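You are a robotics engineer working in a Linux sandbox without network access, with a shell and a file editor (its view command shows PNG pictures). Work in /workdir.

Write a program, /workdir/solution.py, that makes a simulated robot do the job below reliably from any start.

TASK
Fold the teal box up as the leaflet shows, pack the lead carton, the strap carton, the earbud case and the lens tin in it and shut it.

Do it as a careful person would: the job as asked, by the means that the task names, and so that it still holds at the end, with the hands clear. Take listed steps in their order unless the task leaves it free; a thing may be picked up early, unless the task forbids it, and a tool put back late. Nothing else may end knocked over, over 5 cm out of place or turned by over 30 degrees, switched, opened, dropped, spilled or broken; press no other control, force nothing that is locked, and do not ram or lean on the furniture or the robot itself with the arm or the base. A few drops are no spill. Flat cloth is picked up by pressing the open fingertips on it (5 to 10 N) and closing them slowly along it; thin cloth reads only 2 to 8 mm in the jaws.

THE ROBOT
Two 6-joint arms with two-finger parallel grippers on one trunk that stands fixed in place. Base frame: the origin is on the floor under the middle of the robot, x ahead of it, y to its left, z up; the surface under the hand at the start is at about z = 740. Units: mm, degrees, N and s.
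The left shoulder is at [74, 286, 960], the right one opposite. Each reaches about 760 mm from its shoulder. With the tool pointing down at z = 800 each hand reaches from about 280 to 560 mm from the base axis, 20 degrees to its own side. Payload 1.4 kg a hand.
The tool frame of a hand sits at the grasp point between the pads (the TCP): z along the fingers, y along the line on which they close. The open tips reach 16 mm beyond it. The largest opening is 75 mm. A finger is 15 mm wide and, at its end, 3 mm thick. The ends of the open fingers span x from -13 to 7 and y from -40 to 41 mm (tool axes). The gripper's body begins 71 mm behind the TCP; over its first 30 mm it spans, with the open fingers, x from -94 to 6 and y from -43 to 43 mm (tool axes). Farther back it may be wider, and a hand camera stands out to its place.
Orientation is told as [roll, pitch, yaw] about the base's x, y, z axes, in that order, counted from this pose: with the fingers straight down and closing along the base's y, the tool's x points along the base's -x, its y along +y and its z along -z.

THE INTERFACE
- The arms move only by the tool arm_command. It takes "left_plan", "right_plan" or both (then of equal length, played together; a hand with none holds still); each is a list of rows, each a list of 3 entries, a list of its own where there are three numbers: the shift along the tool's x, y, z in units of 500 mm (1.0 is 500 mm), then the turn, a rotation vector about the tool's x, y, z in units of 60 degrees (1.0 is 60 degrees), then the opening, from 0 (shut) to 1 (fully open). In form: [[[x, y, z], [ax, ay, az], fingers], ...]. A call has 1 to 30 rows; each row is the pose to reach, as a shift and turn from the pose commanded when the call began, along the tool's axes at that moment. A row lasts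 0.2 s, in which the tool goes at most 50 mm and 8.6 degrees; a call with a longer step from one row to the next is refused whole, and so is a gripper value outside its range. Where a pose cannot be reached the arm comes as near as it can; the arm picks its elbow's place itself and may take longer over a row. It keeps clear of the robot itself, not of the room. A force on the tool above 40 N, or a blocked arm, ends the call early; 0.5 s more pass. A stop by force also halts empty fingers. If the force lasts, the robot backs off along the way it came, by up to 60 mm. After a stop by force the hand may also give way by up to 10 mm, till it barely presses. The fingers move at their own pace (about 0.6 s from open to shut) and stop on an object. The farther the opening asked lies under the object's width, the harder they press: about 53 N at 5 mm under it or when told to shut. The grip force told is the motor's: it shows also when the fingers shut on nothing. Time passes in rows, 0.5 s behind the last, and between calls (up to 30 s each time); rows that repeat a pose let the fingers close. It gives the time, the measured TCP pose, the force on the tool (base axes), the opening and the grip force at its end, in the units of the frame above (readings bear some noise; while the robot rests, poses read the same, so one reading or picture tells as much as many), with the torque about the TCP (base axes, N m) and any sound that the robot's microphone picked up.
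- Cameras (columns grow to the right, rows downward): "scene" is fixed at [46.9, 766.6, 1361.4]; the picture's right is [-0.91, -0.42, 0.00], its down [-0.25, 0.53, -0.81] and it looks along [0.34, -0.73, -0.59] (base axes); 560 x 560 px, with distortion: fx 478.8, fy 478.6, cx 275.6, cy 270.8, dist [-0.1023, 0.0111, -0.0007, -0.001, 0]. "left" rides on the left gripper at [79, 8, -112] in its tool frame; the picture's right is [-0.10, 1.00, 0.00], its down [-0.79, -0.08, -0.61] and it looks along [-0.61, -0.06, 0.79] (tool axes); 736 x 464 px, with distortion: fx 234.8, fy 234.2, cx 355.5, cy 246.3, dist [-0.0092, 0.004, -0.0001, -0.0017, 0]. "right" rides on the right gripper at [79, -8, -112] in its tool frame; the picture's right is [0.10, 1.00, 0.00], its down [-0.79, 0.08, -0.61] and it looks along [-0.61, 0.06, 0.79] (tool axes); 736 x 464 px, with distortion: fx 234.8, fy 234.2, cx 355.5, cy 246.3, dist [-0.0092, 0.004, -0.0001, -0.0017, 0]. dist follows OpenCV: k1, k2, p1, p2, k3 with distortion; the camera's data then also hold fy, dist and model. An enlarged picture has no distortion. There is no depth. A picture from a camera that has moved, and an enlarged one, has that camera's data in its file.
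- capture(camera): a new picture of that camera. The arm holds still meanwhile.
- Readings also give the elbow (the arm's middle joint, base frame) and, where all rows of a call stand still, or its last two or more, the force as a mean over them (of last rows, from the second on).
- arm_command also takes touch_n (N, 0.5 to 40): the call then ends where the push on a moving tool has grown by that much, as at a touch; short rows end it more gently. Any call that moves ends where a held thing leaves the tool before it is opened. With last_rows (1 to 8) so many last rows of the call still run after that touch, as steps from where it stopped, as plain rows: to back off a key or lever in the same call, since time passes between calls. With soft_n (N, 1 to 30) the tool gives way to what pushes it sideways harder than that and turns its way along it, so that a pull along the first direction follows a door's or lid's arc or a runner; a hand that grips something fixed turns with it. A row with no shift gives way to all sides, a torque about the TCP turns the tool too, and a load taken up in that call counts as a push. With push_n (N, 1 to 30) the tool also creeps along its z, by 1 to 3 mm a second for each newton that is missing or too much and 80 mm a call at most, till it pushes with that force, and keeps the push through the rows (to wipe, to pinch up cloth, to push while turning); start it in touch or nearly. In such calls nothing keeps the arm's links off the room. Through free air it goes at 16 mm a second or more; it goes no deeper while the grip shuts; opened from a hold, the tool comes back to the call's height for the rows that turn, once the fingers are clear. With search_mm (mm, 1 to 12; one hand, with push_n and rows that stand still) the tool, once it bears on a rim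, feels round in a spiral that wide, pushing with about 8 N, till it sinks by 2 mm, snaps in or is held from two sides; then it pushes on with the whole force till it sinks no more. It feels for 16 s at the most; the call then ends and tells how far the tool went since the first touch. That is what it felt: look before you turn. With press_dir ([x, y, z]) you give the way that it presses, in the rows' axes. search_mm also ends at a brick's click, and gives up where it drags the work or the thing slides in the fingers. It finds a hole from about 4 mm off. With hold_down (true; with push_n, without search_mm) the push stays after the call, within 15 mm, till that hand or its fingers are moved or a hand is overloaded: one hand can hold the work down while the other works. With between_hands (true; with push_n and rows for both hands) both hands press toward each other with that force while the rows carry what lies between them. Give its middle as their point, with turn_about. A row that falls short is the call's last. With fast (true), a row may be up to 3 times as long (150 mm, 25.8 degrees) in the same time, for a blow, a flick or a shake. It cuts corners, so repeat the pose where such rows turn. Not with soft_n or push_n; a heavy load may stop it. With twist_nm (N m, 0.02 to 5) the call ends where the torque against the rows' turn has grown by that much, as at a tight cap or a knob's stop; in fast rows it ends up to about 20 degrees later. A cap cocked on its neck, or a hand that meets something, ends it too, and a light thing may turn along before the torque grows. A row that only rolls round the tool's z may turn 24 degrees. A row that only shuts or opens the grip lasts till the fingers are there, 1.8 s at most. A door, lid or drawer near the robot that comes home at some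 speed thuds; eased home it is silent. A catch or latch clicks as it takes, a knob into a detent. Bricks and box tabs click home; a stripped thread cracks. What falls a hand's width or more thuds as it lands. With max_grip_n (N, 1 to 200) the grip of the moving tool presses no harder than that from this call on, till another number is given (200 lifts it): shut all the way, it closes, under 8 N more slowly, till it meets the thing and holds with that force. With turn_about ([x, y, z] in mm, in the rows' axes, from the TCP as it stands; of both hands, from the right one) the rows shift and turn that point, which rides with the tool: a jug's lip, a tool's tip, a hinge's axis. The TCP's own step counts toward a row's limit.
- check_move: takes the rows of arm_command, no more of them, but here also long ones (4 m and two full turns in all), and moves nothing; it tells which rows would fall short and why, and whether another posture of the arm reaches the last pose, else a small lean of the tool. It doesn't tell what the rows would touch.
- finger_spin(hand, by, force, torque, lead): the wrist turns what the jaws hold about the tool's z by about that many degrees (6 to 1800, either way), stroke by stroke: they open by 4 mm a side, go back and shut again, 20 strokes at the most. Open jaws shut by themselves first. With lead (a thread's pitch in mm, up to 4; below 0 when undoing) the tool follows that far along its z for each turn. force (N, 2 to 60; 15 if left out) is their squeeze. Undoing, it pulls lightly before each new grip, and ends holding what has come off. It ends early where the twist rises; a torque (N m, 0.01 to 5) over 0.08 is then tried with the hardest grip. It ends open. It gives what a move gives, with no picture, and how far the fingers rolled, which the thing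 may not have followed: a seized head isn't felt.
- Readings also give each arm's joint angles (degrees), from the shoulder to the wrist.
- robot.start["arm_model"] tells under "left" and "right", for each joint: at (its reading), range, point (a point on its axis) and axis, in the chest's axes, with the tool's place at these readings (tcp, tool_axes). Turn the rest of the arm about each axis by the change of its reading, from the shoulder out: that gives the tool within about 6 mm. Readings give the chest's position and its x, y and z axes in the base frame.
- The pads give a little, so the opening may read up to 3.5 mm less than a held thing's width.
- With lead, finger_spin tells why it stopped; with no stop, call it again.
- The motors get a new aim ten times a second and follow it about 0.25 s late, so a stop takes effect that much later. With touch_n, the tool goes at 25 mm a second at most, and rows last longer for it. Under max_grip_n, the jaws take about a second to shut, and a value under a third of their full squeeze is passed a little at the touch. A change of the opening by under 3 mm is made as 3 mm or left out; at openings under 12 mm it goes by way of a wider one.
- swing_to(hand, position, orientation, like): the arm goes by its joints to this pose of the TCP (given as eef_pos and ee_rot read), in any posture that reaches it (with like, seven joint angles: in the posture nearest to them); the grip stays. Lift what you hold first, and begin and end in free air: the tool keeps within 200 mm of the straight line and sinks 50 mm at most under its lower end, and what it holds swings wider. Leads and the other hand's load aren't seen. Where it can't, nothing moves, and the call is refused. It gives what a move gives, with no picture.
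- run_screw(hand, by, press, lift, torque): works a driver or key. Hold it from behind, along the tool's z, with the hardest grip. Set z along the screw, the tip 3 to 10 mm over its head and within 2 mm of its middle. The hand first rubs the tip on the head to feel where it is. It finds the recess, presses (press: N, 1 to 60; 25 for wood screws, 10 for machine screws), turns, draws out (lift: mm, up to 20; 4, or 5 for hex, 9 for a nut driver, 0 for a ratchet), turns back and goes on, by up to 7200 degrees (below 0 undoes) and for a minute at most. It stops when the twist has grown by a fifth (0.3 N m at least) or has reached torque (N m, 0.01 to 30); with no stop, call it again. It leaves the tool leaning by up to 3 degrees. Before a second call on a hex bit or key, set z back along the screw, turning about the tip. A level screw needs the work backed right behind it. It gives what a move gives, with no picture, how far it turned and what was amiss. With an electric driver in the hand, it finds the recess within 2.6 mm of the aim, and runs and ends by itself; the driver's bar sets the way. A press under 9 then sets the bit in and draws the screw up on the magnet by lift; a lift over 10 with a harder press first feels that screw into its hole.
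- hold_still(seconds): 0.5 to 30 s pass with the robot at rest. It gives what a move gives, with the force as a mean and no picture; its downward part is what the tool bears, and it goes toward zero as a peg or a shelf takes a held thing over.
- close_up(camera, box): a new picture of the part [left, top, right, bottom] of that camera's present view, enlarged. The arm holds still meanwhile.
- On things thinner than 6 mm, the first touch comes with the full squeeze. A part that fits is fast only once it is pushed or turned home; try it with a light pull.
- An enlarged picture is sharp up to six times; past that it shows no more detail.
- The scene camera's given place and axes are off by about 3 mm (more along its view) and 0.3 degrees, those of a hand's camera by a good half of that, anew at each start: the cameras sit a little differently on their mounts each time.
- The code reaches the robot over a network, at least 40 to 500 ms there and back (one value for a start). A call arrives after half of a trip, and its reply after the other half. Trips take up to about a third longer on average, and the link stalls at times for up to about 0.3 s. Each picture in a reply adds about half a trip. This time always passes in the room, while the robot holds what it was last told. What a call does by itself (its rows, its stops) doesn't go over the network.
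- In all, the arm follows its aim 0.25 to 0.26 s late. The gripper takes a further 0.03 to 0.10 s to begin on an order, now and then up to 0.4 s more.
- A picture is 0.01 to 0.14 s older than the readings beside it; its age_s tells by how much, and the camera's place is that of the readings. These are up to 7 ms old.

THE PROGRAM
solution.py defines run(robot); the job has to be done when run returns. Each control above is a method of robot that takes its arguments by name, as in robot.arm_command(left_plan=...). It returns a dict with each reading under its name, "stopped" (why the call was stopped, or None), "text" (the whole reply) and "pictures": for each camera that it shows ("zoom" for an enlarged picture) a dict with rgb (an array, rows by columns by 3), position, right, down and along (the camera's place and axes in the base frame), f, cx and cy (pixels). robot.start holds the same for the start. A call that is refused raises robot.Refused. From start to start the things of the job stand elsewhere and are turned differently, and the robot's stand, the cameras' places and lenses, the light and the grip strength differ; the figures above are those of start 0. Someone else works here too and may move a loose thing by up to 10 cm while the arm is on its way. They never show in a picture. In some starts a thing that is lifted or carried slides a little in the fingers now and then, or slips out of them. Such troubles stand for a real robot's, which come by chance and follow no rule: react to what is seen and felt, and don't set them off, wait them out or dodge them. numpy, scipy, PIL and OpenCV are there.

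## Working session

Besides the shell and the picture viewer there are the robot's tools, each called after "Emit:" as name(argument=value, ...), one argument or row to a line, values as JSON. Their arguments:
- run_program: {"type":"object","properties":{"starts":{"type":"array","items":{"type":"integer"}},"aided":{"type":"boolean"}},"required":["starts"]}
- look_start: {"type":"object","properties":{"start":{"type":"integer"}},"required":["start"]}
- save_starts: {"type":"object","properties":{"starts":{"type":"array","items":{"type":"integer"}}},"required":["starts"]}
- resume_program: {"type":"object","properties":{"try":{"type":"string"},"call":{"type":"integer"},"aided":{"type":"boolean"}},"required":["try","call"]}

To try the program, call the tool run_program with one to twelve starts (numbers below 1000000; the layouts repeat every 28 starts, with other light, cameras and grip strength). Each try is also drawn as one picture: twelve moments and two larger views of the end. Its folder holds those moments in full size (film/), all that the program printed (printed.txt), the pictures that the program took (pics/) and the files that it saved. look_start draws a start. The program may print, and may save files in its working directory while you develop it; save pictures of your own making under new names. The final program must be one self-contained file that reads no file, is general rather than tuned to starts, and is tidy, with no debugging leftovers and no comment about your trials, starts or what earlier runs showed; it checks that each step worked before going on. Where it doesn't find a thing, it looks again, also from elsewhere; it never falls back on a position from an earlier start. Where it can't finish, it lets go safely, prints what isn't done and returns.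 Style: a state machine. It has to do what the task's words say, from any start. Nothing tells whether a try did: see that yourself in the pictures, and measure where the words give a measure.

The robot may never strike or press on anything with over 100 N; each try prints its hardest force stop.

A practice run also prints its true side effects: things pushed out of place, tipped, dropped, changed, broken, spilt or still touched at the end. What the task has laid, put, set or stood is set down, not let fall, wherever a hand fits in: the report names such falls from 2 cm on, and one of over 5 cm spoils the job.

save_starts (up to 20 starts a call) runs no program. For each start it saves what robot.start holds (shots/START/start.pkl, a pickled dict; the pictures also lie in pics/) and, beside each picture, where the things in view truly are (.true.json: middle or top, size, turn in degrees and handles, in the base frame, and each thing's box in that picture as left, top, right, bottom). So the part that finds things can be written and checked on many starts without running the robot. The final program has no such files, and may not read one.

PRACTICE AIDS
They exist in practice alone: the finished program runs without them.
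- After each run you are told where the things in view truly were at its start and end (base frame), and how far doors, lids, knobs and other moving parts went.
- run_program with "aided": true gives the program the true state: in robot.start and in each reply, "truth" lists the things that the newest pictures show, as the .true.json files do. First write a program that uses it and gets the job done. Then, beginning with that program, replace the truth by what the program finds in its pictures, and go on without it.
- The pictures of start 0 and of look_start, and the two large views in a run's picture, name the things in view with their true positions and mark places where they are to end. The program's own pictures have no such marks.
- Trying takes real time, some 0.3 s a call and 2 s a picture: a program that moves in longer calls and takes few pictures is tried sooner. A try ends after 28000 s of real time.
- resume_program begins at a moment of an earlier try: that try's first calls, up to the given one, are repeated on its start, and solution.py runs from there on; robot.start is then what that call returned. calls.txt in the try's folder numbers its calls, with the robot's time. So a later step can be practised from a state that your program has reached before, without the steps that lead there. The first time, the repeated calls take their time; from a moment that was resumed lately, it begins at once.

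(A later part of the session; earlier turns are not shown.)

```bash
cd /workdir; cat src/c_sight*
```

```text
# ----------------------------------------------------------------- pictures

class Picture:
    """A picture with its camera."""

    def __init__(self, data):
        self.rgb = data["rgb"]
        self.height, self.width = self.rgb.shape[:2]
        self.camera = Frame(np.array([data["right"], data["down"], data["along"]]).T, data["position"])
        self.focal = vec(data["f"], data.get("fy", data["f"]))
        self.centre = vec(data["cx"], data["cy"])
        self.dist = np.array(data.get("dist", np.zeros(5)), float)
        smooth = cv2.GaussianBlur(self.rgb.astype(np.float32), (0, 0), 0.6)
        self.teal = (smooth[..., 1:].mean(-1) - smooth[..., 0]) / (smooth.mean(-1) + 12)
        grey = (np.abs(self.teal - 0.04) < 0.19) & (smooth.mean(-1) < 95)
        self.veil = cv2.morphologyEx(grey.astype(np.float32), cv2.MORPH_OPEN, np.ones((5, 5)))     # the grippers

    def project(self, points):
        local = (np.asarray(points, float) - self.camera.t) @ self.camera.R
        depth = np.maximum(local[..., 2], 1.0)
        x, y = local[..., 0] / depth, local[..., 1] / depth
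        k1, k2, p1, p2, k3 = self.dist
        r2 = x * x + y * y
        k = 1 + k1 * r2 + k2 * r2 ** 2 + k3 * r2 ** 3
        bent = np.stack([x * k + 2 * p1 * x * y + p2 * (r2 + 2 * x * x),
                         y * k + p1 * (r2 + 2 * y * y) + 2 * p2 * x * y], -1)
        return np.where((r2 < 4)[..., None], bent * self.focal + self.centre, -1e4)

    def rays(self, pixels):
        K = np.array([[self.focal[0], 0, self.centre[0]], [0, self.focal[1], self.centre[1]], [0, 0, 1]])
        flat = cv2.undistortPoints(np.asarray(pixels, float).reshape(-1, 1, 2), K, self.dist)[:, 0]
        return np.c_[flat, np.ones(len(flat))] @ self.camera.R.T

    def holds(self, pixels, border=3):
        x, y = pixels[..., 0], pixels[..., 1]
        return (x > border) & (x < self.width - border) & (y > border) & (y < self.height - border)

    def tints(self):
        """Masks of the colours that matter, judged against the wood of the table."""
        r, g, b = np.log(cv2.GaussianBlur(self.rgb.astype(np.float32), (0, 0), 0.8) + 2).transpose(2, 0, 1)
        wood = (np.abs(r - g - 0.32) < 0.22) & (np.abs(b - g + 0.45) < 0.25) & (g > 3.8)
        red, blue, level = (c - np.median(c[wood] if wood.any() else c) for c in (r - g, b - g, g))
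        grey = (blue > 0.16) & (np.abs(red + 0.26) < 0.18)
        return {"yellow": (blue < -0.35) & (np.abs(red + 0.05) < 0.25) & (level > -1.2),
                "pink": (blue > 0.2) & (red > -0.04) & (level > -1.2), "pale": grey & (level > -0.4),
                "robot": (blue > 0.1) & (red > -0.5) & (level <= -0.4), "wood": wood}

    def from_above(self, plane, reach):
        """A function that maps a mask of the picture on a plane, with a cell for each millimetre."""
        x, y = np.meshgrid(np.arange(-reach[0], reach[0]), np.arange(-reach[1], reach[1]))
        pixels = np.float32(self.project(plane(np.stack([x, y, 0 * x], -1))))
        return lambda mask, outside=0: cv2.remap(np.float32(mask), pixels, None, cv2.INTER_LINEAR, borderValue=outside) > 0.5

    @staticmethod
    def sample(image, pixels):
        return map_coordinates(image, [pixels[..., 1], pixels[..., 0]], order=1, mode="nearest")


def climb(merit, start, steps):
    """A summit of the merit near the start, and its height; the steps are halved three times."""
    best, height = np.array(start, float), merit(*start)
    for scale in (1, 0.5, 0.25, 0.125):
        risen = True
        while risen:
            risen = False
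            for step in np.r_[np.diag(steps), -np.diag(steps)] * scale:
                found = merit(*(best + step))
                if found > height:
                    best, height, risen = best + step, found, True
    return best, height


def hull_of(points):
    return cv2.convexHull(np.float32(points)[:, :2].copy())[:, 0]


def depth_in(points, point):
    """How far a point lies within the hull of the points, seen from above; below 0 outside of it."""
    return cv2.pointPolygonTest(hull_of(points), (float(point[0]), float(point[1])), True)


def filled(shape, *polygons):
    canvas = np.zeros(shape, np.uint8)
    for polygon in polygons:
        cv2.fillPoly(canvas, [np.round(np.clip(polygon, -2000, 2000) * 8).astype(np.int32)], 1, shift=3)
    return canvas > 0


# ------------------------------------------------------------------ the box
# Box frame: u across the blank, v towards the lid, w up from the table; origin under the
# middle of the bottom. Panels are given as they lie in the flat blank.

CARD = 2.7


class Panel:
    def __init__(self, parent, hinge, outward, outline, creases, holes=()):
        self.parent, self.outward = parent, outward
        self.hinge = vec(*hinge, CARD / 2)
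        self.axis = np.cross(outward, W)
        self.outline = np.array(outline, float)
        self.length = ((self.outline - hinge) @ outward[:2]).max()
        rim = np.array(self.rim_of(self.outline, creases, 1)
                       + [point for hole in holes for point in self.rim_of(np.array(hole), (), -1)])
        self.rim, self.normals, self.on_crease = rim[:, :3], rim[:, 3:6], rim[:, 6] > 0
        self.corner = self.outline.min(0) - 2
        self.mask = np.zeros(((self.outline.max(0) - self.corner + 2) * 2).astype(int)[::-1], np.uint8)
        cv2.fillPoly(self.mask, [np.round((np.array(line) - self.corner) * 2).astype(np.int32)
                                 for line in (outline, *holes)], 1)

    @staticmethod
    def rim_of(line, creases, side):
        ends = np.roll(line, -1, 0)
        side = side * np.sign((line[:, 0] * ends[:, 1] - line[:, 1] * ends[:, 0]).sum())
        rim = []
        for index, (a, b) in enumerate(zip(line, ends)):
            size = np.linalg.norm(b - a)
            along = (b - a) / size
            rim += [(*(a + along * s), CARD / 2, side * along[1], -side * along[0], 0, index in creases)
                    for s in np.arange(2.5, size - 2.5, 4.0)]
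        return rim

    def covers(self, points):
        cell = np.round((points[..., :2] - self.corner) * 2).astype(int)
        return self.mask[np.clip(cell[..., 1], 0, self.mask.shape[0] - 1),
                         np.clip(cell[..., 0], 0, self.mask.shape[1] - 1)] > 0


def blank_panels():
    def both(half):
        return half + [(-u, v) for u, v in half[::-1]]

    slots = [[(s * 34.7, -73.5), (s * 71.3, -73.5), (s * 71.3, -69), (s * 34.7, -69)] for s in (-1, 1)]
    panels = {
        "bottom": Panel(None, (0, 0), V, both([(96.6, -76.7), (96.6, 76.6)]), (0, 1, 2, 3), slots),
        "front": Panel("bottom", (0, -76.7), -V, both([(97, -76.7), (97, -129.7)]), (1, 3)),
        "top": Panel("front", (0, -129.7), -V, both([(93.2, -129.7), (93.2, -136.3)]), (1, 3)),
        "inner": Panel("top", (0, -136.3), -V, both([(93, -136.3), (90.3, -187.5), (70, -187.5), (68, -190.5),
                                                    (37, -190.5), (35.5, -187.5)]), (11,)),
        "back": Panel("bottom", (0, 76.6), V, both([(96, 76.6), (96, 129.7)]), (1, 3)),
        "lid": Panel("back", (0, 129.7), V, both([(92.3, 129.7), (92.3, 272.6)]), (0, 1, 2, 3)),
        "flap": Panel("lid", (0, 272.6), V, both([(86.5, 272.6), (75, 314.5)]), (3,)),
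    }
    wing = [(92.3, 135), (98, 136.5), (108.5, 141), (118.5, 151), (127.5, 165), (136.3, 183), (136.3, 245.7),
            (92.3, 263)]
    ear = [(98.7, 73.3), (146.7, 73.3), (146.7, 114), (136.8, 132.6), (98.7, 132.6)]
    for s, side in ((-1, "left"), (1, "right")):
        panels[f"{side} side"] = Panel("bottom", (s * 96.6, 0), s * U, [
            (s * 96.6, -73.3), (s * 148.5, -73.3), (s * 148.5, 73.3), (s * 96.6, 73.3)], (0, 2, 3))
        panels[f"{side} wing"] = Panel("lid", (s * 92.3, 210), s * U, [(s * u, v) for u, v in wing], (7,))
        for e, end in ((-1, "front"), (1, "back")):
            panels[f"{side} {end} ear"] = Panel(f"{side} side", (s * 122, e * 73.3), e * V,
                                                [(s * u, e * v) for u, v in ear], (0,))
    return panels


PANELS = blank_panels()
HINGES = [name for name in PANELS if name != "bottom"]
LOCKED = {"front": 90, "top": 83, "inner": 97, "left side": 90, "right side": 90, "left front ear": 90, "right front ear": 90}
UPRIGHT = 82.0          # a front wall that stands so steeply by itself is held by its tabs
RIM_PANEL = np.concatenate([[k] * len(p.rim) for k, p in enumerate(PANELS.values())])
RIM_CREASE = np.concatenate([p.on_crease for p in PANELS.values()])


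def panel_frames(pose, angles):
    """For each panel, where its points in the flat blank have got to."""
    frames = {"bottom": pose}
    for name in HINGES:
        panel = PANELS[name]
        frames[name] = frames[panel.parent] @ Frame.about(panel.hinge, turn(panel.axis, angles[name]))
    return frames


def card_in_the_way(frames, eye, points):
    """Per panel and point: where the ray from the eye meets the panel, 1 being the point itself."""
    hits = np.full((len(PANELS), len(points)), np.inf)
    for k, (name, panel) in enumerate(PANELS.items()):
        back = frames[name].inverse()
        start = back(eye)
        ray = back(points) - start
        share = (CARD / 2 - start[2]) / np.where(np.abs(ray[:, 2]) < 1e-6, 1e-6, ray[:, 2])
        met = (share > 0) & (share < 50)
        met[met] = panel.covers(start + share[met, None] * ray[met])
        hits[k, met] = share[met]
    return hits


Rim = namedtuple("Rim", "points pixels across panel")


def visible_rim(picture, frames):
    """The points of the card's rim at which the picture should change from teal to something else."""
    eye = picture.camera.t
    points, normals, faces = [], [], []
    for name, panel in PANELS.items():
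        frame = frames[name]
        face = frame.R[:, 2] * np.sign((eye - frame(panel.hinge)) @ frame.R[:, 2])
        points.append(frame(panel.rim) + face * CARD / 2)
        normals.append(panel.normals @ frame.R.T)
        faces.append(np.tile(face, (len(panel.rim), 1)))
    points, normals, faces = map(np.concatenate, (points, normals, faces))
    sight = eye - points
    distance = np.linalg.norm(sight, axis=1)
    sight /= distance[:, None]
    pixels = picture.project(points)
    tangent = picture.project(points + np.cross(faces, normals)) - pixels
    across = tangent[:, ::-1] * (1, -1) / (np.linalg.norm(tangent, axis=1)[:, None] + 1e-9)
    stretch = ((picture.project(points + normals) - pixels) * across).sum(1)
    across *= np.sign(stretch)[:, None]
    scale = picture.focal[0] / distance
    facing, cut = (faces * sight).sum(1), (normals * sight).sum(1)
    beyond = points + normals * np.clip(1.6 / (np.abs(stretch) + 1e-6), 1.2, 12)[:, None] - faces * CARD / 2
    hits = card_in_the_way(frames, eye, np.r_[points - normals - faces * CARD / 2, beyond])
    hits[RIM_PANEL, np.arange(len(points))] = np.inf
    hidden, behind = hits.min(0).reshape(2, -1)
    shows_cut = ~RIM_CREASE & (cut * CARD * scale > 1.2) & (behind > 1.01)
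    seen = picture.holds(pixels) & (hidden > 0.995)
    own = seen & (facing > np.where(RIM_CREASE, 0.01, 0.1)) & (np.isinf(behind) | shows_cut)
    other = seen & shows_cut & np.isfinite(behind) & (cut * CARD * scale > 2.5)
    far_side = points[other] - faces[other] * CARD
    return Rim(np.r_[points[own], far_side], np.r_[pixels[own], picture.project(far_side)],
               np.r_[across[own], -across[other]], np.r_[RIM_PANEL[own], RIM_PANEL[other]])


def find_edges(picture, rim, reach):
    """For each rim point, the offset in pixels to the nearest place where the teal ends, or nan."""
    offsets = np.arange(-reach - 3, reach + 4.01, 0.5)
    pixels = rim.pixels[:, None] + rim.across[:, None] * offsets[:, None]
    profile = picture.sample(picture.teal, pixels)
    drop = profile[:, 4:-8] - profile[:, 8:-4]
    before, at, after = drop[:, :-2], drop[:, 1:-1], drop[:, 2:]
    veiled = picture.sample(picture.veil, pixels[:, 13:-1]) > 0.5
    edge = (at >= before) & (at > after) & (at > 0.15) & (profile[:, 3:-11] > 0.25) & ~veiled
    places = offsets[7:-7]
    nearest = np.where(edge, np.abs(places), np.inf).argmin(1)
    pick = np.arange(len(nearest)), nearest
    curve = np.minimum(before[pick] - 2 * at[pick] + after[pick], -1e-6)
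    return np.where(edge[pick], places[nearest] + 0.25 * (before[pick] - after[pick]) / curve, np.nan)


def unveiled(picture, rim):
    """Which rim points are not behind the robot."""
    inside, outside = rim.pixels - 2 * rim.across, rim.pixels + 3 * rim.across
    return (np.abs(picture.sample(picture.teal, inside) - 0.07) > 0.2) & (picture.sample(picture.veil, outside) < 0.5)


def moved_by(name):
    """Which panels turn with a hinge."""
    def below(panel):
        return panel is not None and (panel == name or below(PANELS[panel].parent))
    return np.array([below(panel) for panel in PANELS])


MOVED_BY = {name: moved_by(name) for name in HINGES}
Fit = namedtuple("Fit", "pose angles matched share")
ROUGH = (25, 25, 6, 2, 2, 8)            # doubts about the box's pose, in mm and degrees
ON_TABLE = (15, 15, 2, 0.7, 0.7, 6)


def fit_box(picture, guess, doubt, pose, angles, loose, ignore, reaches):
    """Fit the box's pose, within some doubt of a guess, and the loose hinges' angles to the edges in a picture."""
    angles, first = dict(angles), dict(angles)
    ignored = np.any([MOVED_BY[name] for name in ignore] + [np.zeros(len(PANELS), bool)], 0)
    for reach in reaches:
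        for _ in range(2):
            frames = panel_frames(pose, angles)
            rim = visible_rim(picture, frames)
            rim = Rim(*(part[~ignored[rim.panel]] for part in rim))
            offsets = find_edges(picture, rim, reach)
            found = ~np.isnan(offsets)
            if found.sum() < 12:
                return Fit(pose, angles, 0, 0.0)
            points, pixels, across, panel = (part[found] for part in rim)
            offsets, middle = offsets[found], points.mean(0)
            motions = [np.tile(axis, (len(points), 1)) for axis in np.eye(3)]
            motions += [np.cross(axis, points - middle) * np.radians(1) for axis in np.eye(3)]
            for name in loose:
                frame, own = frames[name], PANELS[name]
                motions.append(np.cross(frame.R @ own.axis, points - frame(own.hinge))
                               * np.radians(1) * MOVED_BY[name][panel, None])
            J = np.array([((picture.project(points + 0.1 * m) - pixels) * across).sum(1) * 10 for m in motions]).T
            prior = (reach / np.r_[doubt, np.full(len(loose), 4.0)]) ** 2
            gone = np.r_[middle - guess(pose.inverse()(middle)), to_rotvec(pose.R @ guess.R.T),
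                         [angles[name] - first[name] for name in loose]]
            step = np.zeros(len(prior))
            for _ in range(3):
                weight = 1 / (1 + ((offsets - J @ step) / (reach / 4)) ** 2)
                step = np.linalg.solve(J.T @ (J * weight[:, None]) + np.diag(prior),
                                       J.T @ (weight * offsets) - prior * gone)
            pose = Frame(t=step[:3]) @ Frame.about(middle, from_rotvec(step[3:6])) @ pose
            for name, change in zip(loose, step[6:]):
                angles[name] += change
    matched = int((np.abs(offsets) < 1.2).sum())
    return Fit(pose, angles, matched, matched / max(matched, unveiled(picture, rim).sum(), 1))


def spot_checks(picture):
    """Points on rays through a coarse grid of pixels, and how much it counts that card lies on each."""
    pixels = np.stack(np.meshgrid(np.arange(4, picture.width, 8), np.arange(4, picture.height, 8)), -1).reshape(-1, 2)
    weights = np.where(picture.sample(picture.teal, pixels) > 0.25, 0.5, -0.25 * (1 - picture.sample(picture.veil, pixels)))
    return picture.camera.t + picture.rays(pixels) * 100, weights


def agreement(picture, spots, pose, angles, reach):
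    """Points of the card's rim and area that the picture confirms, less those that it refutes."""
    frames = panel_frames(pose, angles)
    rim = visible_rim(picture, frames)
    closeness = np.nan_to_num(1 - (find_edges(picture, rim, reach) / (reach + 1)) ** 2)
    covered = np.isfinite(card_in_the_way(frames, picture.camera.t, spots[0])).any(0)
    return closeness.sum() - 0.5 * ((closeness == 0) & unveiled(picture, rim)).sum() + spots[1] @ covered


def springy(angles):
    """The hinges of panels that neither lie on the table nor are held by the locked front wall."""
    def raised(name):
        return name != "bottom" and (abs(angles[name]) > 5 or raised(PANELS[name].parent))

    return [name for name in HINGES if raised(name) and not (angles["front"] > UPRIGHT and name in LOCKED)]


def measure_box(picture, guess, angles, ranges, doubt=ON_TABLE):
    """Like fit_box, for hinges of which no more is known than a range of angles."""
    loose = [name for name in springy(angles) if name not in ranges]
    pose = fit_box(picture, guess, doubt, guess, angles, [], ranges, (24, 16)).pose
    pose, angles, *_ = fit_box(picture, guess, doubt, pose, angles, loose, ranges, (12, 8, 5, 3))
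    expected, spots = dict(angles), spot_checks(picture)

    def best(names, step, reach):
        def merit(values):
            trial = dict(zip(names, values))
            return (agreement(picture, spots, pose, {**angles, **trial}, reach)
                    - 0.03 * sum(abs(trial[name] - expected[name]) for name in names))
        return zip(names, max(product(*(np.arange(ranges[n][0], ranges[n][1] + 1, step) for n in names)), key=merit))

    for first, second in zip(ranges, list(ranges)[1:]):
        if MOVED_BY[first][list(PANELS).index(second)] and min(np.ptp(ranges[first]), np.ptp(ranges[second])) > 25:
            angles.update(best((first, second), 5.0, 6))
            angles = fit_box(picture, guess, doubt, pose, angles, [first, second], [], (6, 4)).angles
    for name in ranges:
        angles.update(best((name,), 2.0, 3))
    return fit_box(picture, guess, doubt, pose, angles, loose + list(ranges), [], (4, 3, 2))


def card_outlines(angles):
    return [frame(np.insert(PANELS[name].outline, 2, CARD / 2, 1)) for name, frame in panel_frames(WORLD, angles).items()]


def find_box(picture, angles, ranges, yaws):
    """The pose on the table in which the box best covers the largest patch of teal, and how well it does."""
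    teal = cv2.morphologyEx(np.uint8(picture.teal > 0.25), cv2.MORPH_OPEN, np.ones((3, 3)))
    count, labels, stats, _ = cv2.connectedComponentsWithStats(cv2.dilate(teal, np.ones((5, 5))))
    if count < 2:
        return None, 0.0
    teal = ((labels == 1 + stats[1:, 4].argmax()) & (teal > 0))[::2, ::2]
    loose = [name for name in ("front", "back", "lid") if name in ranges]
    limits = np.reshape([ranges[name] for name in loose], (-1, 2)).T
    breaks = np.cumsum([len(panel.outline) for panel in PANELS.values()])[:-1]

    @cache
    def corners(*values):
        return np.concatenate(card_outlines({**angles, **dict(zip(loose, np.clip(values, *limits)))}))

    def likeness(x, y, yaw, *values):
        shown = filled(teal.shape, *np.split(picture.project(Frame.on_table(x, y, yaw)(corners(*values))) / 2, breaks))
        return (shown & teal).sum() / (shown | teal).sum()

    def summit(yaw, values):
        middle = (corners(*values).min(0) + corners(*values).max(0)) / 2
        x, y, _ = picture.camera.t + ray * (TABLE_Z + middle[2] - picture.camera.t[2]) / ray[2] - turn(W, yaw) @ middle
        return climb(likeness, (x, y, yaw, *values), [12, 12, 8] + [12] * len(loose))

    ray = picture.rays(np.argwhere(teal).mean(0)[::-1] * 2)[0]
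    guesses = {tuple(angles[name] for name in loose), *map(tuple, limits)}
    place, merit = max((summit(*start) for start in product(yaws, guesses)), key=lambda top: top[1])
    return Frame.on_table(*place[:3]), merit


# --------------------------------------------------------------- the things

class Thing:
    """A thing to pack; its x runs along its longer side."""

    def __init__(self, length, width, height, rounding, tint):
        self.length, self.width, self.height, self.tint = length, width, height, tint
        self.round = rounding * 2 == width
        self.outline = np.array([(np.sign(cos(corner + 45)) * (length / 2 - rounding) + rounding * cos(corner + arc),
                                  np.sign(sin(corner + 45)) * (width / 2 - rounding) + rounding * sin(corner + arc), 0)
                                 for corner in (0, 90, 180, 270) for arc in (0, 22, 45, 68, 90)])
        closed = np.r_[self.outline, self.outline[:1]]
        run = np.r_[0, np.cumsum(np.linalg.norm(np.diff(closed, axis=0), axis=1))]
        self.rim = np.array([np.interp(np.linspace(0, run[-1], 60, endpoint=False), run, part) for part in closed.T]).T
        self.normals = np.array([unit(np.cross(along, W)) for along in np.roll(self.rim, -1, 0) - np.roll(self.rim, 1, 0)])


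THINGS = {"lead carton": Thing(66, 46, 20, 0, "yellow"), "strap carton": Thing(70, 36, 17, 0, "pink"),
          "earbud case": Thing(58, 38, 21, 11, "pale"), "lens tin": Thing(46, 46, 18, 23, "pale")}
Sighting = namedtuple("Sighting", "pose likeness")


def sightings(picture, thing, floor, reach):
    """Where the picture shows something like the thing, on the floor given and within reach of its origin."""
    view = picture.from_above(floor @ Frame(t=W * thing.height), reach)
    tints = picture.tints()
    own, hidden = view(tints[thing.tint]), view(tints["robot"], outside=1) & ~view(tints[thing.tint])
    own = cv2.morphologyEx(own.astype(np.uint8), cv2.MORPH_CLOSE, np.ones((5, 5)))
    count, labels, stats, middles = cv2.connectedComponentsWithStats(cv2.morphologyEx(own, cv2.MORPH_OPEN, np.ones((9, 9))))
    eye, found = floor.inverse()(picture.camera.t), []
    for label in range(1, count):
        place, size, area = stats[label, :2], stats[label, 2:4], stats[label, 4]
        if not 0.3 < area / (thing.length * thing.width) < 3.5 or place.min() == 0 or (place + size - 2 * vec(*reach)).max() == 0:
            continue
        corner = np.maximum(middles[label].astype(int) - 75, 0)
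        window = np.s_[corner[1]:corner[1] + 150, corner[0]:corner[0] + 150]
        blob = (cv2.dilate((labels[window] == label).astype(np.uint8), np.ones((7, 7))) & own[window]) > 0
        other, shift = (own[window] == 0) & ~hidden[window], vec(*reach) - corner

        def likeness(x, y, yaw):
            top = (thing.outline @ turn(W, yaw).T)[:, :2] + (x, y)
            foot = top + (eye[:2] - top) * thing.height / eye[2]
            face = filled(blob.shape, top + shift)
            whole = filled(blob.shape, hull_of(np.r_[top, foot] + shift))
            shown = face if thing.tint == "pale" else whole
            return (whole & blob).sum() / (blob.sum() + (shown & other).sum() + 0.25 * (shown & hidden[window]).sum())

        first = middles[label] - reach
        (x, y, yaw), merit = max((climb(likeness, (*first, yaw), (6, 6, 10)) for yaw in (0, 60, 120)), key=lambda top: top[1])
        found.append(Sighting(floor @ Frame(turn(W, yaw), (x, y, 0)), merit))
    return found


def outlined(picture, thing, guess):
    """The pose near the guess at which edges frame the thing, or None; glare does not disturb that."""
    shades = np.log(cv2.GaussianBlur(picture.rgb.astype(np.float32), (0, 0), 0.7) + 8)
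    facing = thing.normals @ guess.inverse()(picture.camera.t) > 40
    points, normals = np.r_[thing.rim + W * thing.height, thing.rim[facing]], np.r_[thing.normals, thing.normals[facing]]
    weights = np.where(points[:, 2] > 0, 2, 1)

    def framed(shifts, yaw, band):
        sides = (guess((points + side * normals) @ turn(W, yaw).T + shifts[:, None]) for side in (-band, band))
        inside, outside = (cv2.remap(shades, np.float32(picture.project(side)), None, cv2.INTER_LINEAR) for side in sides)
        return np.average(np.minimum(np.linalg.norm(inside - outside, axis=2) / 0.3, 1), 1, weights)

    shifts, yaws = vec(*product(range(-22, 23, 2), range(-22, 23, 2), [0])), np.arange(-12, 13, 4)
    row, column = np.unravel_index(np.argmax([framed(shifts, yaw, 2) for yaw in yaws]), (len(yaws), len(shifts)))
    (x, y, yaw), merit = climb(lambda x, y, yaw: framed(vec((x, y, 0)), yaw, 1.5)[0], (*shifts[column, :2], yaws[row]), (2, 2, 4))
    pose = guess @ Frame(turn(W, 0 if thing.round else yaw), (x, y, 0))
    tinted = picture.sample(np.float32(picture.tints()[thing.tint]), picture.project(pose(thing.rim * 0.8 + W * thing.height)))
    note("sight", merit * 100, tinted.mean() * 100, x, y, yaw)
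    return pose if merit > 0.6 and tinted.mean() > 0.3 else None
```

```bash
cd /workdir; cat src/d_bench*
```

```text
# ---------------------------------------------------------------- the bench

KEPT = 0.585            # share of a fold that a crease keeps
SETTING = 6.0           # seconds that it takes to set
CLEAR = 120.0           # height at which the fingertips pass over the walls
GRIND = 0.45            # friction of the card on the table

# Joint angles at which a hand's camera sees the middle of the table, each time from another side.
POSTURES = {
    "left": ((50, 20, 105, 15, 115, 100), (35, 35, 60, 65, 85, 75), (-10, 10, 105, 60, 50, 35),
             (-15, 5, 105, 55, 70, -10), (45, 5, 130, 50, 125, -75)),
    "right": ((55, 25, 95, 30, 115, 20), (10, 5, 125, 15, 60, -15), (10, 20, 100, 30, 55, -40),
              (5, 25, 95, 40, 50, -20), (-5, 20, 125, 70, 40, 35)),
}


def leaning(camera_side, lean=0.0):
    """Fingers down, the camera on the given side, and the hand leaning to that side."""
    return tool(heading(camera_side) - 180, -lean)


def finger(tip, R, side, gap, push=ZERO):
    """The way point that puts the fingertip on the given side of the hand at tip."""
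    half = R[:, 1] * np.sign(R[:, 1] @ side) * gap / 2
    return At(tip - half, R, gap, push, half)


def drawn_back(at, length):
    return at._replace(tip=at.tip - at.R[:, 2] * length)


class Bench:
    """The arms, and what is known of the table, the box and the things."""

    def __init__(self, robot):
        self.arms = Arms(robot)
        self.left, self.right = self.arms.left, self.arms.right
        self.scene = Picture(robot.start["pictures"]["scene"])
        self.edge = None            # x of the table's near edge
        self.box = Frame(t=W * TABLE_Z)
        self.angles = dict.fromkeys(HINGES, 0.0)
        self.back_set = False
        self.things = {}
        self.packed = set()

    def panel(self, name, **angles):
        """Where a panel is in the box's frame, with these hinges at other angles."""
        return panel_frames(WORLD, {**self.angles, **angles})[name]

    def in_box(self, at):
        """A way point of the base frame, in the box's frame."""
        return at._replace(tip=self.box.inverse()(at.tip), R=self.box.R.T @ at.R)

    def tip(self, arm):
        return arm.aim_in(self.box).t

    def own_side(self, arm):
        return V * np.sign(self.box.R[1, 1]) * (1 if arm is self.left else -1)

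    def choose(self, arm, plan, options):
        """The first option for which the arm reaches all of the plan's way points."""
        for option in options:
            if arm.reaches(self.box, plan(option)):
                return option
        raise Trouble(f"the {arm.name} hand cannot reach the place")

    # ---- moving

    def move(self, arm, *way, **options):
        self.arms.move(self.box, {arm: way}, **options)

    def wait(self, seconds=SETTING):
        self.arms.call("hold_still", seconds=seconds)

    def drawn_in(self, arm, at):
        """The way point, moved towards the shoulder or away from it as far as the arm needs."""
        home = unit((self.box.inverse()(arm.chain.points[0]) - at.tip) * (1, 1, 0))
        shift = self.choose(arm, lambda shift: [at._replace(tip=at.tip + home * shift)],
                            (0, 15, -15, 30, -30, 45, -45, 60, 80, 100))
        return at._replace(tip=at.tip + home * shift)

    def rise(self, arm, height=CLEAR):
        now = arm.aim_in(self.box)
        if now.t[2] < height - 10:
            self.move(arm, At(push=ZERO), self.drawn_in(arm, At(now.t + W * (height - now.t[2]), now.R)), speed=25)

    def travel(self, arm, at, height=CLEAR):
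        """Up, over and down to a way point."""
        self.rise(arm, height)
        above = at._replace(tip=at.tip + W * max(height - at.tip[2], 0))
        self.arms.swing(self.box, {arm: self.drawn_in(arm, above)})
        self.move(arm, at)

    def park(self, *arms):
        """Take the arms up and away, the higher hand first."""
        for arm in sorted(arms, key=lambda arm: -self.tip(arm)[2]):
            if np.abs(arm.aim - PARKED).max() > 1:
                self.rise(arm)
                self.arms.play({arm: arm.by_joints(PARKED, arm.gap)})

    def let_all_go(self):
        """Open both hands where they are, draw them back and park them."""
        for arm in (self.right, self.left):
            arm.start_over()
            now = arm.aim_in(self.box)
            if arm.opening > 25 and arm.squeeze > 10:
                self.attempt(self.move, arm, At(now.t * (1, 1, 0) + W * 8), speed=8)
            if arm.opening > 0.5:
                self.attempt(self.move, arm, *[At(gap=min(OPEN, arm.opening + 22))] * 4, max_grip_n=200)
            now = arm.aim_in(self.box)
            if now.t[2] < 260:
                self.attempt(self.move, arm, drawn_back(At(now.t + W * 8, now.R), 50), speed=12)
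                self.attempt(self.rise, arm, 230)
            self.attempt(self.arms.play, {arm: arm.by_joints(PARKED, arm.gap)})
            self.attempt(self.arms.anchor, arm)

    def attempt(self, action, *arguments, **options):
        try:
            action(*arguments, **options)
        except Trouble:
            self.left.start_over()
            self.right.start_over()

    # ---- looking

    def overview(self, middle, reach):
        """An enlarged picture of the scene camera that takes in a part of the table."""
        self.park(self.left, self.right)
        corners = self.scene.project(middle + vec(*reach) * list(product((-1, 1), (-1, 1), (0, 1))))
        low, high = np.maximum(corners.min(0), 0), np.minimum(corners.max(0), self.scene.width)
        half = (high - low).max() / 2
        centre = np.clip((low + high) / 2, half, self.scene.width - half)
        return self.arms.picture("scene", [*(centre - half), *(centre + half)])

    def view_from(self, arm, x, y):
        """A picture of that hand, from high over a place on the table."""
        at = At(vec(x, y, TABLE_Z + 245), leaning(arm.chain.points[0] - vec(x, y, 0), 15), OPEN)
        self.travel(arm, self.drawn_in(arm, self.in_box(at)))
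        return self.arms.picture(arm.name)

    def locate(self, ranges={}):
        """Find the box afresh, and the angles of the hinges given; the hands' cameras stand in for the scene's."""
        self.park(self.left, self.right)
        self.scene = self.arms.picture("scene")
        yaws = range(0, 360, 45) if self.edge is None else self.box.yaw + vec(0, -35, 35)
        for arm, place in ((None, None), (self.left, (340, 160)), (self.right, (340, -90))):
            picture = self.view_from(arm, *place) if arm else self.scene
            self.park(self.left, self.right)
            pose, merit = find_box(picture, self.angles, ranges, yaws)
            if merit > 0.4:
                fit = measure_box(picture if arm else self.overview(pose(V * 50), (170, 240, 60)), pose, self.angles, ranges)
                if fit.share > 0.5:
                    self.box = fit.pose.laid_flat()
                    self.angles = {**fit.angles, **(LOCKED if fit.angles["front"] > UPRIGHT else {})}
                    return fit.pose
        raise Trouble("the box is not to be seen")

    def look(self, arm, ranges={}):
        """Find the box, and the angles of the hinges given, in a picture of that hand."""
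        fit = measure_box(self.arms.picture(arm.name), self.box.laid_flat(), self.angles, ranges)
        if fit.matched < 40 or fit.share < 0.5:
            raise Trouble(f"the {arm.name} hand does not see the box as expected")
        self.box = fit.pose
        self.angles.update({name: fit.angles[name] for name in ranges})

    def calibrate(self):
        """Find how far the joints and the scene camera are off, from pictures of the flat blank."""
        before, views = self.locate(), []
        for k, arm in enumerate((self.left, self.right)):
            for posture in POSTURES[arm.name]:
                self.arms.play({arm: arm.by_joints(vec(*posture), 0.0)})
                fit = measure_box(self.arms.picture(arm.name), self.box, self.angles, {}, ROUGH)
                if fit.matched > 100 and fit.share > 0.7:
                    views.append((k, arm.chain, arm.joints - arm.chain.offsets, arm.tip_in(fit.pose) @ Frame(t=-W * TIP)))
            self.park(arm)
        seen = self.locate()
        if apart(before, seen)[0] > 4 or min(sum(view[0] == k for view in views) for k in (0, 1)) < 3:
            raise Trouble("the pictures of the blank do not agree")

        def box_at(shift):
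            return Frame.on_table(*(vec(*seen.t[:2], seen.yaw) + shift))

        def misses(values):
            parts = [values / np.r_[[2.0] * 12, 8, 8, 1]]
            for k, chain, joints, tcp in views:
                reckoned, sighted = chain.forward(joints + values[6 * k:6 * k + 6])[0], box_at(values[12:]) @ tcp
                parts += [reckoned.t - sighted.t, 4 * to_rotvec(reckoned.R @ sighted.R.T)]
            return np.concatenate(parts)

        best = least_squares(misses, np.zeros(15), loss="soft_l1")
        note("calibrated", len(views), best.x, np.sqrt(np.mean(best.fun[15:] ** 2)))
        self.left.chain.offsets, self.right.chain.offsets = best.x[:6], best.x[6:12]
        self.arms.scene_correction = box_at(best.x[12:]) @ seen.inverse() @ self.arms.scene_correction

    # ---- holding and shifting the box

    @staticmethod
    def check_grip(arm, thickness=CARD):
        if not -2.0 < arm.opening - thickness < 3.5 or arm.opening < 1:
            raise Trouble(f"the {arm.name} hand has not got the card between its pads")

    def bear_down(self, arm, at, force):
        """Press with that force where the hand stands; the readings correct the first guess."""
        self.move(arm, *[at._replace(push=-W * push) for push in (0, 0, 1, 2, 3.5, force * 0.8)], speed=3)
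        force = force * 0.8 + np.clip(force - arm.force[2], -8, 8)
        self.move(arm, At(push=-W * force, lever=at.lever))
        return force

    def press_on(self, arm, at, force):
        """Come down on the card along the fingers, and press; returns the force told."""
        self.travel(arm, drawn_back(at, 90), 100)
        self.look(arm)
        self.move(arm, at._replace(tip=at.tip + W * 12))
        return self.bear_down(arm, at, force)

    def hold(self, arm, spot, force, leans=(22, 27, 32, 16, 10)):
        """Hold the box down at a spot with the shut fingers; returns the force told."""
        def way(lean):
            at = At(spot + W * (CARD + 6 * sin(lean)), leaning(self.own_side(arm), lean), 0.0)
            return at, drawn_back(at, 90)

        return self.press_on(arm, way(self.choose(arm, way, leans))[0], force)

    def against(self, arm, way, holder, force, **options):
        """Lead one hand along the way while the holder takes up its push."""
        counter = [At(push=-W * force - 0.5 * at.push * (1, 1, 0)) for at in way]
        self.arms.move(self.box, {arm: way, holder: counter}, **options)

    def slide(self, goal):
        """Slide the flat blank to a place, with the fingertips on its bottom; it does not turn that way."""
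        arm, follows = self.left, 0.7       # the share of the hand's way that the card goes along
        for _ in range(5):
            start, distance = self.box.t, np.linalg.norm(goal - self.box.t)
            if distance < 18:
                return
            shift = self.box.R.T @ unit(goal - start) * min(distance / follows, 130)
            home = unit(self.box.inverse()(arm.chain.points[0]) * (1, 1, 0))

            def way(option):
                nearer, lean, bearing = option
                on = At(V * 25 + home * nearer + W * (CARD + 6 * sin(lean)), leaning(turn(W, bearing) @ home, lean), 0.0)
                return [on._replace(tip=on.tip + step) for step in (ZERO, shift, W * 80, shift + W * 80)]

            on, end = way(self.choose(arm, way, product((0, 40), (15, 25, 5, 33), (0, 30, -30))))[:2]
            down = self.press_on(arm, on, 10)
            self.move(arm, At(push=unit(shift) * GRIND * 10 - W * down), At(end.tip), At(push=-W * down), At(push=ZERO), speed=12)
            self.locate()
            follows = np.clip(np.linalg.norm(self.box.t - start) / np.linalg.norm(shift), 0.5, 1)
        raise Trouble("the blank does not slide to its place")

    def on_the_way(self, at, goal):
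        """Way points for a hand that holds the box and brings it to a pose."""
        count = int(max(vec(*apart(self.box, goal)) / (40, 12))) + 1
        steps = [self.box.inverse() @ between(self.box, goal, share) for share in np.arange(1, count + 1) / count]
        return [At(step(at.tip), step.R @ at.R, push=ZERO) for step in steps]

    def carry(self, arm, goal):
        """Bring the box to a pose over the table, by what the hand has in its grip."""
        held = arm.aim_in(self.box)
        self.move(arm, *self.on_the_way(At(held.t, held.R), goal), speed=12, spin=4)
        self.box = goal
        self.arms.settle(arm)
```

```bash
cd /workdir; sed -n 1,300p src/e_folds*
```

```text
# -------------------------------------------------------------------- folds

NEAR = -U               # the box's side that faces the robot while it is folded

STANDS = 76.0           # angle from which a side wall or an ear counts as folded
WING_IN = 82.0

# Where the box stands for each step (x, y, turn), for a table's edge at each x of EDGES.
EDGES = (210, 300, 350)
STANCES = {
    "left side": ((390, 160, 30), (469, 160, 30), (507, 160, 40)),
    "right side": ((380, 160, 30), (385, 160, 30), (444, 160, 40)),
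    "back ears": ((375, 130, -5), (378, 130, -5), (408, 135, -3)),
    "front ears": ((376, 25, -15), (380, 25, -15), (400, 10, -16)),
    "front": ((380, 22, -7), (380, 22, -7), (402, 22, -7)),
    "lid": ((420, -40, 0),) * 3,
    "left wing": ((502, -58, 13),) * 3,
    "right wing": ((440, -30, 32),) * 3,
}
BLANK_STANCES = list(STANCES)[:5]       # in these the front wall still lies on the table
BLANK = np.concatenate(card_outlines(dict.fromkeys(HINGES, 0.0)))


def stance(bench, name):
    return Frame.on_table(*(np.interp(bench.edge, EDGES, values) for values in zip(*STANCES[name])))


def short_of_leaflet(bench, pose):
    """The pose, drawn towards the robot till the flat blank keeps off the back of the table."""
    limit = max(595, bench.edge + 355, bench.box(BLANK)[:, 0].max())
    return Frame(t=-U * max(pose(BLANK)[:, 0].max() - limit, 0)) @ pose


def set_up(bench, name):
    """Make room, and bring the box to where a step needs it, by a side wall that stands."""
    goal = stance(bench, name)

    def way(option):
        grip = side_grip(*option)
        return [grip.at(back=55), grip.at(), *bench.on_the_way(grip.at(), goal)[::-1], bench.on_the_way(grip.at(back=55), goal)[-1]]

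    def side_grip(wall, lean, side):
        return Grip(bench, wall, PANELS[wall].hinge + PANELS[wall].outward * 36, PANELS[wall].outward, V * side, lean)

    clear_way(bench)
    for _ in range(3):
        distance, angle = apart(bench.box, goal)
        if distance < 13 and angle < 4:
            return
        walls = [wall for wall in ("left side", "right side") if bench.angles[wall] > STANDS - 6]
        grip = side_grip(*bench.choose(bench.left, way, product(walls, (10, 20, 0, 30), (1, -1))))
        grasp(bench, bench.left, grip)
        bench.carry(bench.left, goal)
        let_go(bench, bench.left, grip, {})
        bench.locate()
    raise Trouble("the box does not come to its place")


class Grip:
    """A hold on a panel by its two faces, given as it would be on the flat blank."""

    def __init__(self, bench, name, spot, come_from, camera_side, lean):
        self.bench, self.name = bench, name
        z = -come_from * cos(lean) - camera_side * sin(lean)
        x = camera_side * cos(lean) - come_from * sin(lean)
        self.frame = Frame(np.array([x, np.cross(z, x), z]).T, vec(*spot[:2], CARD / 2))

    def at(self, angles={}, gap=0.0, push=ZERO, back=0.0):
        """The way point for these angles of the hinges, drawn back along the fingers."""
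        frame = self.bench.panel(self.name, **angles) @ self.frame
        return At(frame(-W * back), frame.R, gap, push)

    def ready(self, angles={}, back=0.0):
        """The way point for open fingers about the panel as it stands, with the hand turned as for these angles."""
        return drawn_back(self.at(angles, 44.0)._replace(tip=self.at().tip), back)


class Flap:
    """A panel that lies on the table, with the place on its free edge where a hand takes it."""

    def __init__(self, hinges, edge, camera_side):
        self.hinges, self.name, self.camera_side = hinges, list(hinges)[-1], camera_side   # hinges: shares of a bend
        root = PANELS[list(hinges)[0]]
        self.edge, self.out, self.axis = vec(*edge[:2], 0), root.outward, root.axis
        self.length = (self.edge - root.hinge) @ self.out

    def bent(self, angle):
        return {name: angle * share for name, share in self.hinges.items()}

    def angle(self, bench):
        return sum(bench.angles[name] for name in self.hinges)

    def edge_at(self, bench, angle):
        return bench.panel(self.name, **self.bent(angle))(self.edge)

    def measure(self, bench, arm, low, high):
        others = self.angle(bench) - bench.angles[self.name]
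        bench.look(arm, {self.name: (low - others, high - others)})
        bench.angles.update(self.bent(self.angle(bench)))


def pinch_up(bench, arm, flap):
    """Raise a flap's edge: one fingertip holds the card down, the other takes the edge up."""
    length, out = flap.length, flap.out
    wide = min(OPEN, length + 23)

    def outer(roll, gap, height=0.0, force=0.0, share=1.0):
        at = finger(flap.edge + out * 7 + W * (height + 6 * sin(lean)),
                    turn(flap.axis, roll) @ leaning(flap.camera_side, lean), out, gap, -W * force)
        return at._replace(lever=at.lever * share)

    def inner(roll, force, gap=length - 8, share=1.0):
        tip = flap.edge - out * (span - 7) + W * (CARD + 6 * sin(lean) + 3 * sin(max(roll, 0)))
        at = finger(tip, turn(flap.axis, roll) @ leaning(flap.camera_side, lean), -out, span, -W * force)
        return at._replace(gap=gap, lever=at.lever * share)

    span = length + 16
    for top, lean in product((36, 32, 28, 24, 20), (0, 6, 12, 18, 24)):
        if arm.reaches(bench.box, [outer(-3, wide, 60), outer(-6, wide, force=9), inner(-2, 23), inner(top, 23)]):
            break
    else:
        raise Trouble(f"the {arm.name} hand cannot reach the edge of the {flap.name}")
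    bench.travel(arm, outer(-3, wide, 60))
    bench.look(arm)
    bench.move(arm, outer(-3, wide, 9))
    bench.arms.settle(arm)
    bench.bear_down(arm, outer(-3, wide, share=0), 9)
    bench.move(arm, outer(-3, length + 7, force=9, share=0), outer(-6, length + 7, force=9),
               outer(-6, span, force=9), outer(-2, span, force=9, share=0))
    force = bench.bear_down(arm, inner(-2, 0, span, 0.7), 23)
    bench.move(arm, *[inner(-2, force, share=0.7)] * 4, inner(0, force), inner(5, force), spin=2, max_grip_n=9)
    note("squeeze", top, lean, arm.opening - length, arm.squeeze, arm.force)
    span = arm.opening
    if span > length - 4:
        bench.move(arm, inner(7, force), inner(top, force), spin=2, max_grip_n=15)
        note("rolled", arm.opening - length, arm.squeeze, arm.force)
        bench.wait()
        bench.move(arm, inner(top * KEPT, force), spin=4)
    bench.move(arm, At(gap=wide, push=-W * 8), At(push=ZERO), max_grip_n=200)
    bench.move(arm, At(bench.tip(arm) + out * 8 + W * 25), outer(0, wide, 70))
    bench.angles.update(flap.bent(top * KEPT))
    flap.measure(bench, arm, 0, 50)


def take(bench, arm, flap, tilt, lean):
    """Close the fingers on a raised flap while rising with it, till it lies between the pads."""
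    start = flap.angle(bench) - 1
    R = turn(flap.axis, -tilt) @ leaning(flap.camera_side, lean)
    down = turn(flap.axis, -tilt) @ -W
    bite = min((flap.edge_at(bench, start)[2] - 6 * sin(abs(lean)) * cos(tilt) - 0.5) / cos(tilt), 14)
    wide = min(OPEN, flap.length * cos(start + tilt) + 16)

    def at(angle, gap, force=np.interp(start + tilt, (15, 45), (13, 4)), shift=ZERO):
        tip = flap.edge_at(bench, angle) + down * bite + shift
        return finger(tip, R, flap.out, gap, -W * force)._replace(lever=ZERO)

    bench.travel(arm, at(start, wide, 0, flap.out * 6 + W * 60))
    bench.look(arm)
    bench.move(arm, at(start, wide, 0, flap.out * 6 + W * 12))
    bench.arms.settle(arm)
    way, angle = [at(start, wide, 2, flap.out * 6), at(start, wide - 10)], start
    for gap in np.arange(wide - 14, 12, -3.5):
        way.append(at(angle, gap))
        angle = max(start, np.degrees(np.arctan2(bite, gap) + np.arcsin(CARD / np.hypot(bite, gap))) - tilt)
    way += [at(min(angle + 5, 90 - tilt), 0.0)] * 3 + [at(90 - tilt, 0.0, 4)]
    bench.move(arm, *way, speed=4)
    note("taken", bite, arm.opening, arm.squeeze, arm.force)
    bench.check_grip(arm)
    bench.angles.update(flap.bent(90 - tilt))
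    return Grip(bench, flap.name, flap.edge - flap.out * bite, flap.out, flap.camera_side, lean)


def grasp(bench, arm, grip, angles={}, back=55.0):
    """Come at a standing panel along the fingers, and close them on it."""
    bench.travel(arm, grip.ready(angles, back))
    bench.look(arm)
    close_on(bench, arm, grip, angles)


def close_on(bench, arm, grip, angles):
    bench.move(arm, grip.ready(angles, 42), grip.ready(angles))
    bench.arms.settle(arm)
    bench.move(arm, *[grip.ready(angles)._replace(gap=0.0)] * 3, grip.at(angles), speed=8)
    bench.check_grip(arm)


def let_go(bench, arm, grip, angles, back=55.0, gap=30.0):
    """Follow the card as it springs back to these angles, open, and draw back."""
    bench.angles.update(angles)
    bench.move(arm, grip.at(), grip.at(gap=gap), grip.at(gap=gap), spin=5, speed=8)
    bench.move(arm, grip.at(gap=gap, back=back))


def get_hold_of(bench, arm, flap):
    """Raise a flap's edge till a finger can get under it."""
    for _ in range(6):
        if flap.angle(bench) >= 11:
            return
        pinch_up(bench, arm, flap)
    raise Trouble(f"the edge of the {flap.name} does not come up")


def lay_over(bench, arm, grip, flap, hand_top, goal):
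    """Fold a gripped wall inwards as far as the hand turns, then on with one finger, and come back."""
    name = flap.name
    radius = (grip.frame.t - PANELS[name].hinge) @ flap.out

    def force(angle):
        down = min(24, 6.0 * angle / (radius * (max(-cos(angle), 0) + 0.25 * sin(angle))))
        return -(W + 0.22 * flap.out) * down

    def tight(angle, share):
        return grip.at({name: angle}, push=force(angle) * share)

    def loose(angle):
        back = turn(flap.axis, angle) @ -W
        return finger(grip.at({name: angle}).tip + back * CARD / 2, grip.at({name: hand_top}).R, back, 14, force(angle))

    first = bench.angles[name]
    bench.move(arm, *[tight(a, np.interp(a, (first, 110), (0.3, 1))) for a in np.linspace(first, hand_top, 6)[1:]], spin=4)
    bench.move(arm, *[loose(a) for a in np.linspace(hand_top + 4, goal, 5)], loose(goal), speed=3)
    miss = (arm.tip_in(bench.box).t - bench.tip(arm))[2]
    bench.move(arm, loose(goal)._replace(push=force(goal) - W * miss))
    bench.wait()
    bench.move(arm, *[loose(a) for a in np.linspace(goal, hand_top, 4)[1:]], *[tight(hand_top, 0.7)] * 2, speed=4)
    bench.move(arm, *[tight(a, np.interp(a, (90, hand_top), (0.1, 0.7))) for a in np.linspace(hand_top, 90, 4)[1:]], spin=5)


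def side_flap(name, camera_side):
    wall = PANELS[name]
    return Flap({name: 1.0}, wall.hinge + wall.outward * wall.length + camera_side * 25, camera_side)


def take_options(bench, flap, tilt, lean):
    """Way points that stand for those of taking a flap."""
    R = turn(flap.axis, -tilt) @ leaning(flap.camera_side, lean)
    return [At(flap.edge - flap.out * 25, R, push=-W * 13), At(flap.edge - flap.out * 25 + W * 70, R)]


def turning(bench):
    """The poses through which the blank goes, anticlockwise, till its lid points to the left."""
    yaws = np.linspace(bench.box.yaw % 360, 348, 9)[1:] if abs(bench.box.yaw) > 60 else ()
    return [short_of_leaflet(bench, Frame.on_table(max(400, bench.edge + 150), 170, yaw)) for yaw in yaws]


def turn_round(bench):
    """Turn a blank whose lid points to the right, by the side wall that faces the robot."""
    arm, flap, poses = bench.left, side_flap("right side", -V), turning(bench)

    def way(option):
        held = Grip(bench, flap.name, flap.edge - flap.out * 10, flap.out, -V, option[1]).at({flap.name: 98})
        return take_options(bench, flap, *option) + [bench.on_the_way(held, pose)[-1] for pose in poses]

    clear_way(bench)
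    get_hold_of(bench, arm, flap)
    grip = take(bench, arm, flap, *bench.choose(arm, way, product((15, 8, 0), (0, -8, -16, 8))))
    bench.angles[flap.name] = 98
    bench.move(arm, grip.at(push=ZERO))
    for pose in poses:
        bench.carry(arm, pose)
    let_go(bench, arm, grip, {}, gap=44.0)
    bench.angles[flap.name] *= KEPT


def fold_side(bench, name):
    """Stand a side wall up."""
    arm, flap, goal = bench.left, side_flap(name, V), stance(bench, name)

    def way(option):
        hand_top, tilt, lean = option
        grip = Grip(bench, name, flap.edge - flap.out * 10, flap.out, V, lean)
        return [bench.on_the_way(grip.at({name: hand_top}), goal)[-1], *take_options(bench, flap, tilt, lean)]

    if name == "right side":
        set_up(bench, name)
    else:
        clear_way(bench)
        edge = np.clip(bench.box(flap.edge), (max(300, bench.edge + 30), 60, 0), (370, 240, TABLE_Z))
        bench.slide(short_of_leaflet(bench, Frame(bench.box.R, edge - bench.box.R @ flap.edge)).t)
    get_hold_of(bench, arm, flap)
    hand_top, tilt, lean = bench.choose(arm, way, product((135, 130, 125, 120), (15, 8, 0), (0, 8, 16, 24)))
    note("side", hand_top, tilt, lean)
    grip = take(bench, arm, flap, tilt, lean)
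    if max(vec(*apart(bench.box, goal)) / (15, 5)) > 1:
        bench.carry(arm, goal)
    lay_over(bench, arm, grip, flap, hand_top, 155)
    let_go(bench, arm, grip, {name: 90, **{name.replace("side", end + " ear"): -20 for end in ("front", "back")}})


def twist_plan(bench, arm, name, spot, come_from, goal, leans):
    """The grip with which the hand turns a standing panel farthest towards the goal, and its first and last angle."""
    angle, outward = bench.angles[name], PANELS[name].outward
    plans = []
    for lean, ahead, camera_side in product(leans, (0, 15, 28), (outward, -outward)):
        grip = Grip(bench, name, spot, come_from, camera_side, lean)
        first = last = angle + np.clip(goal - angle, -ahead, ahead)
        if arm.reaches(bench.box, [grip.ready({name: first}, 50), grip.ready({name: first}), grip.at({name: first})]):
            for further in np.linspace(first, goal, int(abs(goal - first) / 8) + 2)[1:]:
```

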